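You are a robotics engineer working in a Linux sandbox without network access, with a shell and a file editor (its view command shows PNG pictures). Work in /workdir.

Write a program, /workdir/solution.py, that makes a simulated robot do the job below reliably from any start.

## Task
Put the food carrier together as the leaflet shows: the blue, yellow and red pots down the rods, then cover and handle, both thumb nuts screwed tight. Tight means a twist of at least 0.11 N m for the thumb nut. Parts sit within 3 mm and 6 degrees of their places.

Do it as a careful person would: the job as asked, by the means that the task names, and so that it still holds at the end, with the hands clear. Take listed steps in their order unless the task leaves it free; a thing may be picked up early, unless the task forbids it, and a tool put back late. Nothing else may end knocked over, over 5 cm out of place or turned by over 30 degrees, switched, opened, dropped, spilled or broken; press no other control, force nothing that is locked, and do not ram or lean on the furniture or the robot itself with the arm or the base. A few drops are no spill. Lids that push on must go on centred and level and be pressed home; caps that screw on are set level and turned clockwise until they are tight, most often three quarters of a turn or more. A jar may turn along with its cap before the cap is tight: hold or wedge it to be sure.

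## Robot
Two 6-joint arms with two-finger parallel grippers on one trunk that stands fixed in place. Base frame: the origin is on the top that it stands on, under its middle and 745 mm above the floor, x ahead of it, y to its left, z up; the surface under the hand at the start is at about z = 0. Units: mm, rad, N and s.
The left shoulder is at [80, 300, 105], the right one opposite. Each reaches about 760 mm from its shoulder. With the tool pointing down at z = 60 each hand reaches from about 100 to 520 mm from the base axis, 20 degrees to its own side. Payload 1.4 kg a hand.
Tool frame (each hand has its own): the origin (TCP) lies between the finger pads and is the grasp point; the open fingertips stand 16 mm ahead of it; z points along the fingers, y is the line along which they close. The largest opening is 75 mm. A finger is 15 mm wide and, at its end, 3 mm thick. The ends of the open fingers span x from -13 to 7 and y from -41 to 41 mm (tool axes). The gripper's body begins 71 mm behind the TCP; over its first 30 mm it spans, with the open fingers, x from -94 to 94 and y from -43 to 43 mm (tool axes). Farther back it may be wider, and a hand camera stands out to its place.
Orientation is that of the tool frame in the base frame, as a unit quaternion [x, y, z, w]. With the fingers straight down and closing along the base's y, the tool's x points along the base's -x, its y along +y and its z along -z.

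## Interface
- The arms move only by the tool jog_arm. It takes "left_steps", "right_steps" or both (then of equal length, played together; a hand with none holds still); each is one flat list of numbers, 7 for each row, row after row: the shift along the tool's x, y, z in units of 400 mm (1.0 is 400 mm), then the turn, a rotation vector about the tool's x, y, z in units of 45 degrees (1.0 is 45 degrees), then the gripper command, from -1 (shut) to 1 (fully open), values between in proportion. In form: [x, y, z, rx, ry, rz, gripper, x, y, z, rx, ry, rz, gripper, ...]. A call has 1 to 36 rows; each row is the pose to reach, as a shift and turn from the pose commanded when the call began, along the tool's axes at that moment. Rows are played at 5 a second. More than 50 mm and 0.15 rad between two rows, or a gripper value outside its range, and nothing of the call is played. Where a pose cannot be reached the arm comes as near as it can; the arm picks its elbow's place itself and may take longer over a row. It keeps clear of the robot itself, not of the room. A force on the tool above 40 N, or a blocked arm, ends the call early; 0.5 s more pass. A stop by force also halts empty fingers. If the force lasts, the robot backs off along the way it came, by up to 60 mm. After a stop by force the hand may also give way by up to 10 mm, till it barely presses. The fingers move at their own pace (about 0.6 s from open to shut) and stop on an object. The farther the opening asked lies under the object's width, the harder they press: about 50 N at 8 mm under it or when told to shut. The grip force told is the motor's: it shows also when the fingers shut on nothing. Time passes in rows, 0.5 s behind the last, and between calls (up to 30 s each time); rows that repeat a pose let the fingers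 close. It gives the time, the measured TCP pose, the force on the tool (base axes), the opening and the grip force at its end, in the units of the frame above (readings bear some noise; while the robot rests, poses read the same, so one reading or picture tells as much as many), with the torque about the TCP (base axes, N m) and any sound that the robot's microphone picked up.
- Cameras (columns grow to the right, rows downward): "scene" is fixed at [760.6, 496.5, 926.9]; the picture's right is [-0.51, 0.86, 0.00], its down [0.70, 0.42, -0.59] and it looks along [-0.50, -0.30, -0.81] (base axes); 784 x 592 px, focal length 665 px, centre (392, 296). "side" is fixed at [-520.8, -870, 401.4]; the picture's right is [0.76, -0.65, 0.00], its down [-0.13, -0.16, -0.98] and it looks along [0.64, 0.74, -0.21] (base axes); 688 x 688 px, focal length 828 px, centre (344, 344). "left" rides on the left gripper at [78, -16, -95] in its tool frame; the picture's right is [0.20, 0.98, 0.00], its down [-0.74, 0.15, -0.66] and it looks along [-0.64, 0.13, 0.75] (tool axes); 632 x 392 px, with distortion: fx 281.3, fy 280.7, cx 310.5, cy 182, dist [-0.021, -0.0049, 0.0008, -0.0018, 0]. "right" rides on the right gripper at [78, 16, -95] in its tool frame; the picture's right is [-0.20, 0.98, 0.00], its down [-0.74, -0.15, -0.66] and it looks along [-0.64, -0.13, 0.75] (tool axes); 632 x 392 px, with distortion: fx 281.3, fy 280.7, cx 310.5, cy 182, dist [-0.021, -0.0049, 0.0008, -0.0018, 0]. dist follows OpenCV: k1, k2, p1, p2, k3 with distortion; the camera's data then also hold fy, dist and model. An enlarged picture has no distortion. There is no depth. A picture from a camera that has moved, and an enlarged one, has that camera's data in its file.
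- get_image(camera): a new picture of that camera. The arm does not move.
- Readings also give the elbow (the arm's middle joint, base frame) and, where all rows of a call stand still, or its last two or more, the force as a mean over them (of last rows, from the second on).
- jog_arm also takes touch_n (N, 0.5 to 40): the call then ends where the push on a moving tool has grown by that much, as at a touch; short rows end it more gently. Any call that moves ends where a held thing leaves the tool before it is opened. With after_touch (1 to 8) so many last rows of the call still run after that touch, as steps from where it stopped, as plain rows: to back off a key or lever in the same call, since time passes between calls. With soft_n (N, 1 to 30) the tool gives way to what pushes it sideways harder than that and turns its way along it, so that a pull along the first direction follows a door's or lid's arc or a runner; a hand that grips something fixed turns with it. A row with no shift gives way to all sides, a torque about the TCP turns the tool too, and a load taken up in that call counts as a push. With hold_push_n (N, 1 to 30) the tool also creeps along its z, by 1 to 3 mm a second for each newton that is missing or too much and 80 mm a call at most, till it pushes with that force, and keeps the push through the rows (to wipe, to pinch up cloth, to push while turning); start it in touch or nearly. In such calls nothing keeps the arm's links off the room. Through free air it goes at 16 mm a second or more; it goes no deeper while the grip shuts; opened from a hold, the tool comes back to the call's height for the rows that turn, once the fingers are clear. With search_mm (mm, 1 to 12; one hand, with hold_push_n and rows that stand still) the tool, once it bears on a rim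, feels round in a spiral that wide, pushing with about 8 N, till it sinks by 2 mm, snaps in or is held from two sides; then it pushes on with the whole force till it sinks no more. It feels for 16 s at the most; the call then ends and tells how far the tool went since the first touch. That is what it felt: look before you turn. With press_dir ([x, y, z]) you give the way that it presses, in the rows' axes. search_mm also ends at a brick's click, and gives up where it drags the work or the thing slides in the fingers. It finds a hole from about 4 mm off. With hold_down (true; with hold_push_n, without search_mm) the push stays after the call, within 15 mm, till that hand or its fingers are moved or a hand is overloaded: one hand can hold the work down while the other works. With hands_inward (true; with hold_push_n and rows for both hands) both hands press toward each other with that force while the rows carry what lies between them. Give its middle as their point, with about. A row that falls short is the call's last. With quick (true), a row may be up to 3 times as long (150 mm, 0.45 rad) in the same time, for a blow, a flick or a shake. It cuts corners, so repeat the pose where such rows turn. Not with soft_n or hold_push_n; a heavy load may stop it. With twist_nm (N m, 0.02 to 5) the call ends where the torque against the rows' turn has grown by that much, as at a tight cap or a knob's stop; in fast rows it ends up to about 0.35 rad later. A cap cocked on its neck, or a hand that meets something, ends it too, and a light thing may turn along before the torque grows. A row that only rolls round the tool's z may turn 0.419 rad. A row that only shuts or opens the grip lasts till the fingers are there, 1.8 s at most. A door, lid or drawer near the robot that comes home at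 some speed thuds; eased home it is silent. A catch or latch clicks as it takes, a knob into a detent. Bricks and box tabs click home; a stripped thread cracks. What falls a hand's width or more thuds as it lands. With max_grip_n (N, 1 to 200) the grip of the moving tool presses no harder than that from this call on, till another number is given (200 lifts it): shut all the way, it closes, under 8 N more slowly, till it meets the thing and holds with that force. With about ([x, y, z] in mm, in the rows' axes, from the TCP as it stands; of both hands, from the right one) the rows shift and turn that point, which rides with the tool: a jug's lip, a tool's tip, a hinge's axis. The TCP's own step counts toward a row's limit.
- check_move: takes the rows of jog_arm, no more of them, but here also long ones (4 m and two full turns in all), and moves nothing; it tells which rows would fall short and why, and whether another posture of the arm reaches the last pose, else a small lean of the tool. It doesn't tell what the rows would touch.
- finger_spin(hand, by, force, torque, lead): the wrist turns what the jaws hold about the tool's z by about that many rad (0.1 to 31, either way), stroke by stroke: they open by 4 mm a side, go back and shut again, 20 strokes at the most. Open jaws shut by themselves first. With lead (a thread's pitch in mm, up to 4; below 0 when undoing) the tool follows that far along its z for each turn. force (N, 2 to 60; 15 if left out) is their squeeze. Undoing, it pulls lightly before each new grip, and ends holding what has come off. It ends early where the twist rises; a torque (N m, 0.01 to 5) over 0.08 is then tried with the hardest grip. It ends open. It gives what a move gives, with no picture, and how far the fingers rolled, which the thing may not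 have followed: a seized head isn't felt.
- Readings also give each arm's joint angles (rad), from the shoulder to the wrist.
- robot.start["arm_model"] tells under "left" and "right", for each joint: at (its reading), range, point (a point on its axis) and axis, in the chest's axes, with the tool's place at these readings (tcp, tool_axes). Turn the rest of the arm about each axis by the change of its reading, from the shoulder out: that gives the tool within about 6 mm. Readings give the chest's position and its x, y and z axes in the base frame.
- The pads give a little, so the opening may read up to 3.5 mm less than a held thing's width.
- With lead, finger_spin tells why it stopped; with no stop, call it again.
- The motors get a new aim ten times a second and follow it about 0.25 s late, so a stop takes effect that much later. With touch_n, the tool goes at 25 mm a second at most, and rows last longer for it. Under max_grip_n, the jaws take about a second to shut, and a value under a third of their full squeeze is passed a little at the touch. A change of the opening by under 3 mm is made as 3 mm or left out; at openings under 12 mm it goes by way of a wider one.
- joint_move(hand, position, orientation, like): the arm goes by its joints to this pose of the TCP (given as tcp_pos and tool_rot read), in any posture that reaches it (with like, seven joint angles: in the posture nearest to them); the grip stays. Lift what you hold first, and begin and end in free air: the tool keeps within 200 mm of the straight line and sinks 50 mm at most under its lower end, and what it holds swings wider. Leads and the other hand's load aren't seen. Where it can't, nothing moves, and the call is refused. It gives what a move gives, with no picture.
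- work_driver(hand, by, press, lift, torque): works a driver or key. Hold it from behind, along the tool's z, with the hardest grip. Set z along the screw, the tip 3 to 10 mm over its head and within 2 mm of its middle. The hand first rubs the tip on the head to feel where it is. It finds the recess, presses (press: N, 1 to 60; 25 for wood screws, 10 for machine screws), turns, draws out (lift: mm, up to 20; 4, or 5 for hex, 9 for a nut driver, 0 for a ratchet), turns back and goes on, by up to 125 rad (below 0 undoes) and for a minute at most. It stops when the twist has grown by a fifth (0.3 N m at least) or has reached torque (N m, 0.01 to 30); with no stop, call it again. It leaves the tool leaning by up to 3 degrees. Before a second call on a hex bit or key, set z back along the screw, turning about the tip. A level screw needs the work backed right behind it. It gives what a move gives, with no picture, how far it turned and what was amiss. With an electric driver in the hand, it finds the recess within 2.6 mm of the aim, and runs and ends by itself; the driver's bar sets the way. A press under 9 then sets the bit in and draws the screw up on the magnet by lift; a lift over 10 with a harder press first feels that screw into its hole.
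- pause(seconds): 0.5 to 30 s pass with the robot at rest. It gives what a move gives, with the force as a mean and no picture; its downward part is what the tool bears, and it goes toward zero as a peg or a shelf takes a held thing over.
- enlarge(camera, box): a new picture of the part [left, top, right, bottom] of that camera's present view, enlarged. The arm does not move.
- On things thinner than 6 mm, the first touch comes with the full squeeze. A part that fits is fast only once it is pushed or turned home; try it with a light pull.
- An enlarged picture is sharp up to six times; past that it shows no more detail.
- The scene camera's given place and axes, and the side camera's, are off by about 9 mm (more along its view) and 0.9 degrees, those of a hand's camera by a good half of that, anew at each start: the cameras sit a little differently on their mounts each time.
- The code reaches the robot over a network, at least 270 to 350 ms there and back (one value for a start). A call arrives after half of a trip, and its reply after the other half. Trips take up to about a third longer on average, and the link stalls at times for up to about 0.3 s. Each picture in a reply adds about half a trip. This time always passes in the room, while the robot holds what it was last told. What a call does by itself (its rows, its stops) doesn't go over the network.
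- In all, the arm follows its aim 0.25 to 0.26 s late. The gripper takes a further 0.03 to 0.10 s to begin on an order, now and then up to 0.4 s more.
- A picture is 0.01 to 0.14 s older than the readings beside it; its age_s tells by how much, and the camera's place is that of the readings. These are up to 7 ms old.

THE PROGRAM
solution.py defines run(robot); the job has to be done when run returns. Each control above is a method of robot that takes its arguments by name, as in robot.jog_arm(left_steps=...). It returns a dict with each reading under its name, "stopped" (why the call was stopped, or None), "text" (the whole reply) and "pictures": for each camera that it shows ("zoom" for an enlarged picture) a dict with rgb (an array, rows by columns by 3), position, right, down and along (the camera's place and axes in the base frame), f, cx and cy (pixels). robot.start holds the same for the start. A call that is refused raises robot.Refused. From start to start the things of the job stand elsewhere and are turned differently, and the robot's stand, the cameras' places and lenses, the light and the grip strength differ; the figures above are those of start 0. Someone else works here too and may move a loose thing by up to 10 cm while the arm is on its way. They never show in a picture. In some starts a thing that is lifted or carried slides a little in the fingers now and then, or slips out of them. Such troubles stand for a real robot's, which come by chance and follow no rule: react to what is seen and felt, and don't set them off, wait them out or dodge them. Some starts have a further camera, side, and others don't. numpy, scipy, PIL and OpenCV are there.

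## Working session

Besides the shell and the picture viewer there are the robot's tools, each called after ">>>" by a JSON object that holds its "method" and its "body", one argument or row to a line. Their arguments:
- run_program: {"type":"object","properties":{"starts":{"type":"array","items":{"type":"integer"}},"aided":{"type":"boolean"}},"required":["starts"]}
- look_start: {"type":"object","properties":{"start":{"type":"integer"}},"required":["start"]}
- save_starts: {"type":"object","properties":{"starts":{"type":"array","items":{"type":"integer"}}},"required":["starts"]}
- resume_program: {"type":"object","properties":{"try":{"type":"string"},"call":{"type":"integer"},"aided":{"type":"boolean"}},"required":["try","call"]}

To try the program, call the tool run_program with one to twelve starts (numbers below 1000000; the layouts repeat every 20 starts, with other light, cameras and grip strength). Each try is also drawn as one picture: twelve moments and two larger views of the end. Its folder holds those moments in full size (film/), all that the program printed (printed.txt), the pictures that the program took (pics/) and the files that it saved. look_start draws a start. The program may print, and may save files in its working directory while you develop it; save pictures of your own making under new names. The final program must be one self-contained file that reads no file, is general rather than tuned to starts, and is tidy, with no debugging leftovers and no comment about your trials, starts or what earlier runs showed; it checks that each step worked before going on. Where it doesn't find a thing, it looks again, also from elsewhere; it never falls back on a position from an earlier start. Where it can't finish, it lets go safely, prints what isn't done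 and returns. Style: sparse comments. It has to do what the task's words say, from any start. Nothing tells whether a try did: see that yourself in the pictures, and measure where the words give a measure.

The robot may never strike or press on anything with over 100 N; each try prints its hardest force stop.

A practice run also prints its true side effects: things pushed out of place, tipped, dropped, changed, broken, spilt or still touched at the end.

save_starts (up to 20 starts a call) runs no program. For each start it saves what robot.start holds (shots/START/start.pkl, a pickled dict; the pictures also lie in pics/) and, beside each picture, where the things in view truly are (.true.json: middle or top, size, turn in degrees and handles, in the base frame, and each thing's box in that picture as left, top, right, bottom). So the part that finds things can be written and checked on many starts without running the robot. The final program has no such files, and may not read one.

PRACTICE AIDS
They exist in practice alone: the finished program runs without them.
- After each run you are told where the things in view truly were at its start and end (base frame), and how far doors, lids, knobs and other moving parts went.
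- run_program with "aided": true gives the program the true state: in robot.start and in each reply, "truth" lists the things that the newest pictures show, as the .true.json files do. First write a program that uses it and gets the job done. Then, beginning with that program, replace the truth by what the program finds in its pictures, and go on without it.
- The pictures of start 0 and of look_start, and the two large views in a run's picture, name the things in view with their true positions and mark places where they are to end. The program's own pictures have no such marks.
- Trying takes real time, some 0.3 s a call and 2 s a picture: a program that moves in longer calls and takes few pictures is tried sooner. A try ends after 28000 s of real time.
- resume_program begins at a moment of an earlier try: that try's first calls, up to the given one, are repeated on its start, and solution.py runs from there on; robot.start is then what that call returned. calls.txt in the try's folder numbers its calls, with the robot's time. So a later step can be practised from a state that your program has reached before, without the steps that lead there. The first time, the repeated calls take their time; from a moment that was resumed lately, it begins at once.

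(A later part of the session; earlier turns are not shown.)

View /workdir/tmp/a.png

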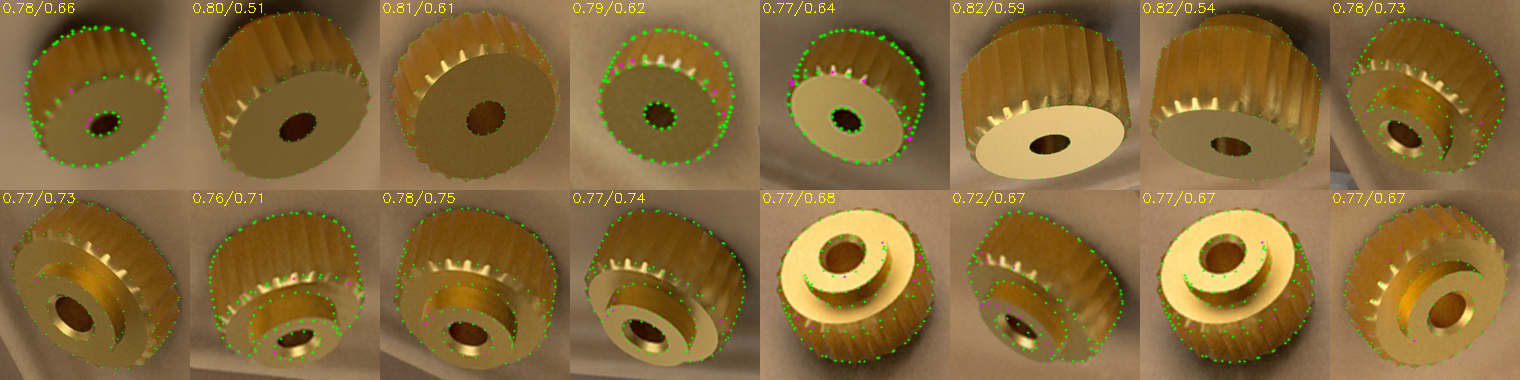

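```bash
cd /workdir && cat build.sh && wc -l src/*.py tmp/hooks.py && ls
```

```text
#!/bin/sh
# build.sh [extra files]: solution.py = src/*.py + extras
cd /workdir; cat src/*.py "$@" > solution.py; python3 -m py_compile solution.py
  150 src/a_base.py
  317 src/b_see.py
  176 src/c_parts.py
  293 src/d_belief.py
  253 src/e_cell.py
  180 src/f_find.py
  213 src/g_hold.py
  134 src/h_mount.py
  148 src/i_screw.py
   34 src/j_run.py
  103 tmp/hooks.py
 2001 total
__pycache__
build.sh
old
pics
runs
shots
solution.py
src
start0
tmp
```

```bash
cd /workdir && cat src/a_base.py src/b_see.py
```

```text
import contextlib
import functools
import itertools
import math

import cv2
import numpy as np
from scipy import ndimage
from scipy.linalg import block_diag
from scipy.spatial import ConvexHull
from scipy.spatial.distance import cdist
from scipy.spatial.transform import Rotation

UP = np.array([0.0, 0.0, 1.0])
SIDE = {"left": 1, "right": -1}
OTHER = {"left": "right", "right": "left"}
JOINT_LOW = np.array([-2.583, -1.535, 0.035, -1.535, -1.535, -2.059])
JOINT_HIGH = np.array([2.583, 2.059, 3.054, 1.535, 1.535, 2.059])


# ---------------------------------------------------------------- geometry

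def turn(v):
    return cv2.Rodrigues(np.asarray(v, float))[0]


def rotvec(R):
    return Rotation.from_matrix(R).as_rotvec()


def rx(a):
    c, s = math.cos(a), math.sin(a)
    return np.array([[1, 0, 0], [0, c, -s], [0, s, c]])


def ry(a):
    c, s = math.cos(a), math.sin(a)
    return np.array([[c, 0, s], [0, 1, 0], [-s, 0, c]])


def rz(a):
    c, s = math.cos(a), math.sin(a)
    return np.array([[c, -s, 0], [s, c, 0], [0, 0, 1]])


def pose(p=(0, 0, 0), R=None):
    T = np.eye(4)
    T[:3, 3] = p
    if R is not None:
        T[:3, :3] = R
    return T


def inv(T):
    return pose(-T[:3, :3].T @ T[:3, 3], T[:3, :3].T)


def at(T, p):
    return np.asarray(p, float) @ T[:3, :3].T + T[:3, 3]


def shifted(T, d):
    return pose(T[:3, 3] + d, T[:3, :3])


def turned(T, v, about):
    R = turn(v)
    return pose(about + R @ (T[:3, 3] - about), R @ T[:3, :3])


def blend(A, B, t):
    R = A[:3, :3] @ turn(t * rotvec(A[:3, :3].T @ B[:3, :3]))
    return pose(A[:3, 3] + t * (B[:3, 3] - A[:3, 3]), R)


def gap(A, B):
    return norm(A[:3, 3] - B[:3, 3]), norm(rotvec(A[:3, :3].T @ B[:3, :3]))


def carry(r):
    """Turns a small shift and turn about a point into the same motion about the point r beyond it."""
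    M = np.eye(6)
    M[:3, 3:] = np.cross(r, np.eye(3))
    return M


def norm(v):
    return float(np.linalg.norm(v))


def unit(v):
    return np.asarray(v, float) / norm(v)


def wrap(a, period=2 * math.pi):
    return (a + period / 2) % period - period / 2


def degrees(*span):
    return np.radians(np.arange(*span))


def yaw_of(T):
    return math.atan2(T[1, 0], T[0, 0])


def tilt_of(T):
    return math.acos(max(-1.0, min(1.0, T[2, 2])))


# -------------------------------------------------------------- kinematics
# Joints: base yaw, shoulder, elbow, wrist pitch, wrist yaw, roll; the same signs for both arms.

def links(hand, q):
    frames = [pose([60, 300 * SIDE[hand], 105], rz(q[0]))]
    for offset, R in (([20, 0, 0], ry(q[1])), ([0, 0, 264], ry(q[2])), ([-60, 0, 245], ry(q[3])),
                      ([0, 0, 74.1], rx(q[4])), ([0, 0, 0], rz(q[5])), ([44, 0, 166.25], None)):
        frames.append(frames[-1] @ pose(offset, R))
    return frames


def forward(hand, q):
    return links(hand, q)[-1]


def inverse(hand, T):
    """Joint angles for a tool pose, regardless of their limits; None beyond the arm's length."""
    w = at(T, [-44, 0, -166.25]) - [60, 300 * SIDE[hand], 105]
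    q0 = math.atan2(w[1], w[0])
    M = rz(-q0) @ T[:3, :3]
    q4 = -math.asin(max(-1.0, min(1.0, M[1, 2])))
    pitch = math.atan2(M[0, 2], M[2, 2]) % (2 * math.pi)
    q5 = math.atan2(M[1, 0], M[1, 1])
    r = math.hypot(w[0], w[1]) - 20 - 74.1 * math.sin(pitch)
    h = w[2] - 74.1 * math.cos(pitch)
    fore = math.hypot(60, 245)
    c = (r * r + h * h - 264 ** 2 - fore ** 2) / (2 * 264 * fore)
    if abs(c) > 1:
        return None
    bend = math.acos(c)
    q1 = math.atan2(r, h) - math.atan2(fore * math.sin(bend), 264 + fore * c)
    q2 = bend + math.atan2(60, 245)
    return np.array([q0, q1, q2, wrap(pitch - q1 - q2), q4, q5])


def slack(q):
    """How far a posture is from the nearest joint limit or from a stretched elbow."""
    if q is None:
        return -1.0
    return float(min((q - JOINT_LOW).min(), (JOINT_HIGH - q).min(), q[2] - 0.55))


# ------------------------------------------------------------------ vision
# Parts are found by fitting the outlines of their models to colour edges.

ANY, DARK, LIGHT, GREY = range(4)
NEAR, FAR = -1, 1


def hull(points, grow=0.0):
    planes = np.unique(ConvexHull(np.asarray(points, float)).equations.round(5), axis=0)
    planes[:, 3] -= grow
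    return planes


def drum(x, r, z0, z1, sides=12):
    a = np.arange(sides) * 2 * math.pi / sides
    return [(x + r * math.cos(t), r * math.sin(t), z) for t in a for z in (z0, z1)]


def brick(xs, ys, zs):
    return [(x, y, z) for x in xs for y in ys for z in zs]


class Shape:
    """A model: outline samples, solids that hide things, upright posts to steer clear of, balls that fill it."""

    def __init__(self, posts=(), balls=(), rough=0.0):
        # Columns: centre, tangent, inward, tube radius, weight, look of the inner side, only on which side.
        self.rows = np.zeros((0, 13))
        self.rough = rough
        self.solids = []
        self.posts = np.array(posts, float)
        self.balls = np.array(balls, float)
        # The ways it can lie on a top, upright first: its pose there and the turns that look different.
        self.rests = [(np.eye(4), degrees(0, 180, 5))]

    @property
    def size(self):
        return norm(np.ptp(self.rows[:, :3], axis=0))

    def add(self, centres, tangents, inward, radius, weight, look, only=0):
        n = len(centres)
        cols = [centres, np.broadcast_to(tangents, (n, 3)), np.broadcast_to(inward, (n, 3)),
                np.tile([radius, weight, look, only], (n, 1))]
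        self.rows = np.vstack([self.rows, np.hstack(cols)])

    def ring(self, x, z, r, n, weight=1.0, look=ANY, tube=0.0, facing=0.0, span=math.pi, only=0):
        a = facing + span * ((np.arange(n) + 0.5) * 2 / n - 1)
        out = np.c_[np.cos(a), np.sin(a), 0 * a]
        for radius in ((tube, -tube) if tube and not only else (tube,)):
            self.add([x, 0, z] + r * out, np.cross(UP, out), -out, radius, weight, look, only)

    def line(self, a, b, n, weight=1.0, look=ANY, tube=0.0, inward=(0, 0, 0)):
        a, b = np.array(a, float), np.array(b, float)
        centres = a + np.outer((np.arange(n) + 0.5) / n, b - a)
        for radius in ((tube, -tube) if tube else (0.0,)):
            self.add(centres, unit(b - a), inward, radius, weight, look)

    def solid(self, points, grow=-0.4):
        self.solids.append(hull(points, grow))

    def blocks(self, T):
        return [(T, planes) for planes in self.solids]

    def outline(self, eye):
        """Points, tangents and inward directions of the outline as seen from eye (own frame), and which are in sight."""
        c, t, inward, radius = self.rows[:, :3], self.rows[:, 3:6], self.rows[:, 6:9], self.rows[:, 9:10]
        v = eye - c
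        v -= t * (v * t).sum(1, keepdims=True)
        d = np.linalg.norm(v, axis=1, keepdims=True) + 1e-9
        v /= d
        s = np.minimum(np.abs(radius) / d, 1.0)
        side = np.cross(t, v) * np.sign(radius)
        P = c + np.abs(radius) * (side * np.sqrt(1 - s * s) + v * s)
        seen = self.rows[:, 12] * ((eye - P) * inward).sum(1) >= 0
        return P, t, np.where(radius != 0, -side, inward), seen & ~hidden(P, eye, self.blocks(np.eye(4)))


def spread(xy, z, tilt, yaw):
    return np.diag(np.square([xy, xy, z, tilt, tilt, yaw]))


def nudge(T, d):
    return pose(T[:3, 3] + d[:3], turn(d[3:]) @ T[:3, :3])


def drift(T, start):
    return np.r_[T[:3, 3] - start[:3, 3], rotvec(T[:3, :3] @ start[:3, :3].T)]


def camera_pose(pic):
    u, _, vt = np.linalg.svd(np.c_[pic["right"], pic["down"], pic["along"]])
    return pose(pic["position"], u @ vt)


def colour_planes(rgb, blur):
    r, g, b = cv2.split(cv2.GaussianBlur(rgb.astype(np.float32), (0, 0), blur))
    return cv2.merge([(r + g + b) / 3, 1.1 * (r - b), 1.1 * (g - (r + b) / 2)])


def sample(image, uv):
    uv = uv.astype(np.float32)
    return cv2.remap(image, uv[..., 0], uv[..., 1], cv2.INTER_LINEAR, borderMode=cv2.BORDER_REPLICATE)


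class Lens:
    """A pinhole camera at pose T."""

    def __init__(self, pic):
        self.T = camera_pose(pic)
        self.f = np.array([pic["f"], pic.get("fy", pic["f"])], float)
        self.c = np.array([pic["cx"], pic["cy"]], float) - 0.5
        self.size = np.array(np.shape(pic["rgb"])[1::-1])

    def project(self, X):
        x = at(inv(self.T), X)
        z = np.maximum(x[..., 2:], 1.0)
        return x[..., :2] / z * self.f + self.c, z[..., 0]

    def shows(self, X, border=3):
        uv, depth = self.project(X)
        return (depth > 20) & (uv > border).all(-1) & (uv < self.size - 1 - border).all(-1)


class View(Lens):
    """An undistorted picture; blocks are convex solids that hide things in it."""

    def __init__(self, pic):
        super().__init__(pic)
        self.blocks = []
        self.rgb = np.asarray(pic["rgb"])
        self.image = colour_planes(self.rgb, 0.8)
        self.grain = float(np.median(np.linalg.norm(self.image[::4, 2:] - self.image[::4, :-2], axis=-1))) / 2


def hidden(X, eye, blocks):
    out = np.zeros(len(X), bool)
    for T, planes in blocks:
        back = inv(T)
        start = at(back, X) @ planes[:, :3].T + planes[:, 3]
        end = planes[:, :3] @ at(back, eye) + planes[:, 3]
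        t = start / np.where(start == end, 1e-9, start - end)
        enter = np.where(start > 0, np.where(end > 0, 2.0, t), 0.0).max(1)
        leave = np.where((start <= 0) & (end > 0), t, 1.0).min(1)
        out |= enter < leave
    return out


class Trace:
    """The visible outline of a shape at pose T in a view, and the edges found across it."""

    def __init__(self, view, shape, T):
        self.view, self.shape, self.T = view, shape, T
        eye = view.T[:3, 3]
        rows = shape.rows
        P, t, inward, keep = shape.outline(at(inv(T), eye))
        X, R = at(T, P), T[:3, :3]
        uv, depth = view.project(X)
        along = view.project(X + 0.1 * t @ R.T)[0] - uv
        length = np.linalg.norm(along, axis=1) + 1e-9
        along /= length[:, None]
        normal = np.c_[along[:, 1], -along[:, 0]]
        normal[((view.project(X + 0.1 * inward @ R.T)[0] - uv) * normal).sum(1) > 0] *= -1
        scale = view.f[0] / depth
        squash = np.minimum(length / (0.1 * scale), 1.0)
        keep &= squash > 0.2
        whole = rows[keep, 10].sum()
        keep &= view.shows(X)
        keep[keep] = ~hidden(X[keep], eye, view.blocks)
        self.share = rows[keep, 10].sum() / (whole + 1e-9)
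        self.P, self.uv, self.along, self.normal = P[keep], uv[keep], along[keep], normal[keep]
        self.scale = scale[keep]
        self.weight = rows[keep, 10] * squash[keep]
        self.look = rows[keep, 11]
        self.match = np.zeros(len(self.P))

    def response(self, grad, level, grain):
        """Edge strength from the colour change going outward, by the look that the inner side should have."""
        look = self.look.reshape((-1,) + (1,) * (grad.ndim - 2))
        size = np.sqrt(np.maximum((grad * grad).sum(-1) - 2.5 * grain * grain, 0))
        light = grad[..., 0]
        warmer = grad[..., 1] - light * level[..., 1] / (level[..., 0] + 5)
        size = np.select([look == DARK, look == LIGHT, look == GREY],
                         [np.where(light > 0, size, 0.25 * size), np.where(light < 0, size, 0.25 * size),
                          np.where(warmer > 0, size, 0.5 * size)], size)
        return size / (level[..., 0] + 25)

    def find_edges(self, reach):
        """Keeps the strongest few edges within reach (mm) of every sample."""
        n = int(np.clip(reach * np.median(self.scale), 3, 40)) + 2
        across = np.arange(-n, n + 1)
        uv = self.uv[:, None] + across[None, :, None] * self.normal[:, None]
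        profile = sum(sample(self.view.image, uv + k * self.along[:, None]) for k in (-1.5, 0, 1.5)) / 3
        s = self.response((profile[:, 2:] - profile[:, :-2]) / 2, profile[:, 1:-1], self.view.grain)
        a, b, c = s[:, :-2], s[:, 1:-1], s[:, 2:]
        peak = np.where((b > a) & (b >= c), b, 0.0)
        offset = across[2:-2] + np.clip(0.5 * (a - c) / np.minimum(a - 2 * b + c, -1e-9), -0.5, 0.5)
        best = np.argsort(-peak, axis=1)[:, :4]
        self.offset = np.take_along_axis(offset, best, 1)
        strength = np.take_along_axis(peak, best, 1)
        self.strength = strength ** 2 / (strength ** 2 + 0.025 ** 2) * np.sqrt(strength / (strength[:, :1] + 1e-9))

    def terms(self, blur):
        """Residuals (px), weights and gradients by the pose, edges being assigned within blur (mm)."""
        view = self.view
        X = at(self.T, self.P)
        uv, depth = view.project(X)
        miss = ((uv - self.uv) * self.normal).sum(1)[:, None] - self.offset
        sigma = np.hypot(math.hypot(blur, self.shape.rough) * self.scale, 0.7)
        p = self.strength * np.exp(-0.5 * (miss / sigma[:, None]) ** 2)
        total = p.sum(1) + 1e-9
        self.match = total / (total + 0.15)
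        a = np.c_[self.normal * view.f, -(self.normal * (uv - view.c)).sum(1)] / depth[:, None] @ view.T[:3, :3].T
        noise = np.hypot(0.25 * self.scale, 0.8)
        return (p * miss).sum(1) / total, self.weight * self.match / noise ** 2, np.c_[a, np.cross(X - self.T[:3, 3], a)]

    def quality(self):
        return float((self.weight * self.match).sum() / (self.weight.sum() + 2.0))

    def shifts(self, reach, count):
        """The few shifts (px), up to reach, at which the outline matches the picture best."""
        step = max(1.0, reach / 22, 0.5 * np.median(self.scale))
        level = cv2.GaussianBlur(self.view.image, (0, 0), 0.6 * step)
        n = int(reach / step) + 1
        grid = step * np.stack(np.meshgrid(*[np.arange(-n, n + 1)] * 2), -1)
        uv = self.uv[:, None] + grid.reshape(1, -1, 2)
        y, x, base = (sample(im, uv) for im in (*np.gradient(level, axis=(0, 1)), level))
        across = self.response(x * self.normal[:, :1, None] + y * self.normal[:, 1:, None], base, 0.0)
        askew = np.linalg.norm(x * self.along[:, :1, None] + y * self.along[:, 1:, None], axis=-1)
        s = np.maximum(across - 1.5 * askew / (base[..., 0] + 25), 0) * (0.5 + 0.5 * step)
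        return [grid[k] for k in peaks((self.weight @ (s / (s + 0.04))).reshape(grid.shape[:2]), count)]


def peaks(score, count, apart=5):
    found = np.argwhere(score == ndimage.maximum_filter(score, apart))
    return [tuple(k) for k in found[np.argsort(-score[tuple(found.T)])][:count]]


def fit(view, shape, T, prior, cov, reach):
    """Moves the shape from T onto edges up to reach (mm) away, under a Gaussian prior; returns the last trace."""
    info = np.linalg.inv(cov)
    for r in [reach] + [r for r in (6.0, 3.0, 1.5) if r < reach * 0.7] + [0.8]:
        trace = Trace(view, shape, T)
        trace.cov, trace.surprise = cov, 0.0
        if len(trace.P) < 12:
            break
        trace.find_edges(1.5 * r)
        for blur in r * np.array([0.6, 0.5, 0.42, 0.35, 0.3, 0.25, 0.25]):
            miss, w, J = trace.terms(blur)
            w = w / (1 + blur * blur)
            H = info + J.T @ (J * w[:, None])
            trace.T = T = nudge(T, -np.linalg.solve(H, info @ drift(T, prior) + J.T @ (w * miss)))
        d = drift(T, prior)
        trace.cov, trace.surprise = np.linalg.inv(H), math.sqrt(d @ info @ d)
    return trace


def lock(view, shape, T, cov):
    """The best fit of a shape that is expected at T with that covariance."""
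    first = Trace(view, shape, T)
    if len(first.P) < 12:
        return fit(view, shape, T, T, cov, 1.0)
    middle = at(T, first.P).mean(0)
    lever = view.T[:3, :2].T @ carry(middle - T[:3, 3])[:3]
    sideways = lever @ cov @ lever.T
    wander = 3 * math.sqrt(np.linalg.eigvalsh(sideways)[-1])
    twist = 2.5 * math.sqrt(np.linalg.eigvalsh(cov[3:, 3:])[-1]) * np.linalg.norm(np.ptp(first.P, axis=0)) / 2
    if wander < 2.5:
        return fit(view, shape, T, T, cov, float(np.clip(wander + twist, 1.5, 8.0)))
    scale = np.median(first.scale)
    starts = [nudge(T, cov @ lever.T @ np.linalg.solve(sideways, shift / scale))
              for shift in first.shifts(wander * scale, 3)]
    fits = [fit(view, shape, start, T, cov, float(np.clip(twist, 2.5, 8.0))) for start in starts]
    return max(fits, key=lambda t: t.quality() - 0.003 * t.surprise ** 2)


def candidates(view, shape, rest, yaws, middle, extent, count):
    """Likely poses of a shape that lies as in rest, turned by one of the yaws, within extent (x, y) of a point."""
    eye, step = view.T[:3, 3], float(np.clip(max(extent) / 150, shape.size / 105, max(2.0, shape.size / 105)))
    half, plane, stamps = int(0.5 * shape.size / step) + 12, None, []
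    for yaw in yaws:
        T = pose(middle, rz(yaw)) @ rest
        P, t, _, keep = shape.outline(at(inv(T), eye))
        X = at(T, np.stack([P[keep], P[keep] + 0.1 * t[keep]]))
        weight = shape.rows[keep, 10]
        if plane is None:
            level = np.abs(X[1, :, 2] - X[0, :, 2]) < 0.07
            plane = np.median(np.repeat(X[0, :, 2], np.round(10 * weight * level).astype(int)))
        on_plane = (eye + (X - eye) * (plane - eye[2]) / (X[..., 2:] - eye[2]) - middle)[..., :2]
        cells = np.round(on_plane[0] / step + half).astype(int)
        weight = weight * (np.abs(X[0, :, 2] - plane) < 4.5 * (eye[2] - plane) / max(extent)) * (np.abs(cells - half) <= half).all(1)
        angle = 2 * np.arctan2(*(on_plane[1] - on_plane[0]).T[::-1])
        stamps.append(np.zeros((2 * half + 1, 2 * half + 1, 2), np.float32))
        np.add.at(stamps[-1], tuple(np.clip(cells, 0, 2 * half).T[::-1]), (weight * [np.cos(angle), np.sin(angle)]).T / (weight.sum() + 1))
    xs, ys = (c + step * np.arange(-half - int(e / step), half + int(e / step) + 1) for c, e in zip(middle, extent))
    X = np.stack(np.broadcast_arrays(xs[None], ys[:, None], plane), -1)
    uv, depth = view.project(X)
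    seen = view.shows(X)
    if not seen.any():
        return []
    flat = sample(colour_planes(view.rgb, max(0.6, 0.35 * step * view.f[0] / np.median(depth[seen]))), uv)
    gy, gx = np.gradient(flat, axis=(0, 1))
    power = (gx * gx + gy * gy).sum(-1) + (0.035 * (flat[..., 0] + 25)) ** 2
    field = np.dstack([seen * g.sum(-1) / power for g in (gy * gy - gx * gx, -2 * gx * gy)]).astype(np.float32)
    field = cv2.GaussianBlur(field, (0, 0), max(0.7, 1.0 / step))
    scores = np.array([cv2.matchTemplate(field, stamp, cv2.TM_CCORR) for stamp in stamps])
    best = scores.argmax(0)
    return [pose([xs[j + half], ys[i + half], middle[2]], rz(yaws[best[i, j]])) @ rest
            for i, j in peaks(scores.max(0), count, int(22 / step))]


def colour(trace, points):
    """The median colour of those points of a fitted shape that are in sight; black if there are too few."""
    view, X = trace.view, at(trace.T, points)
    X = X[view.shows(X) & ~hidden(X, view.T[:3, 3], trace.shape.blocks(trace.T) + view.blocks)]
    return np.median(sample(view.rgb, view.project(X)[0][None])[0], 0) + 3.0 if len(X) > 2 else np.ones(3)
```

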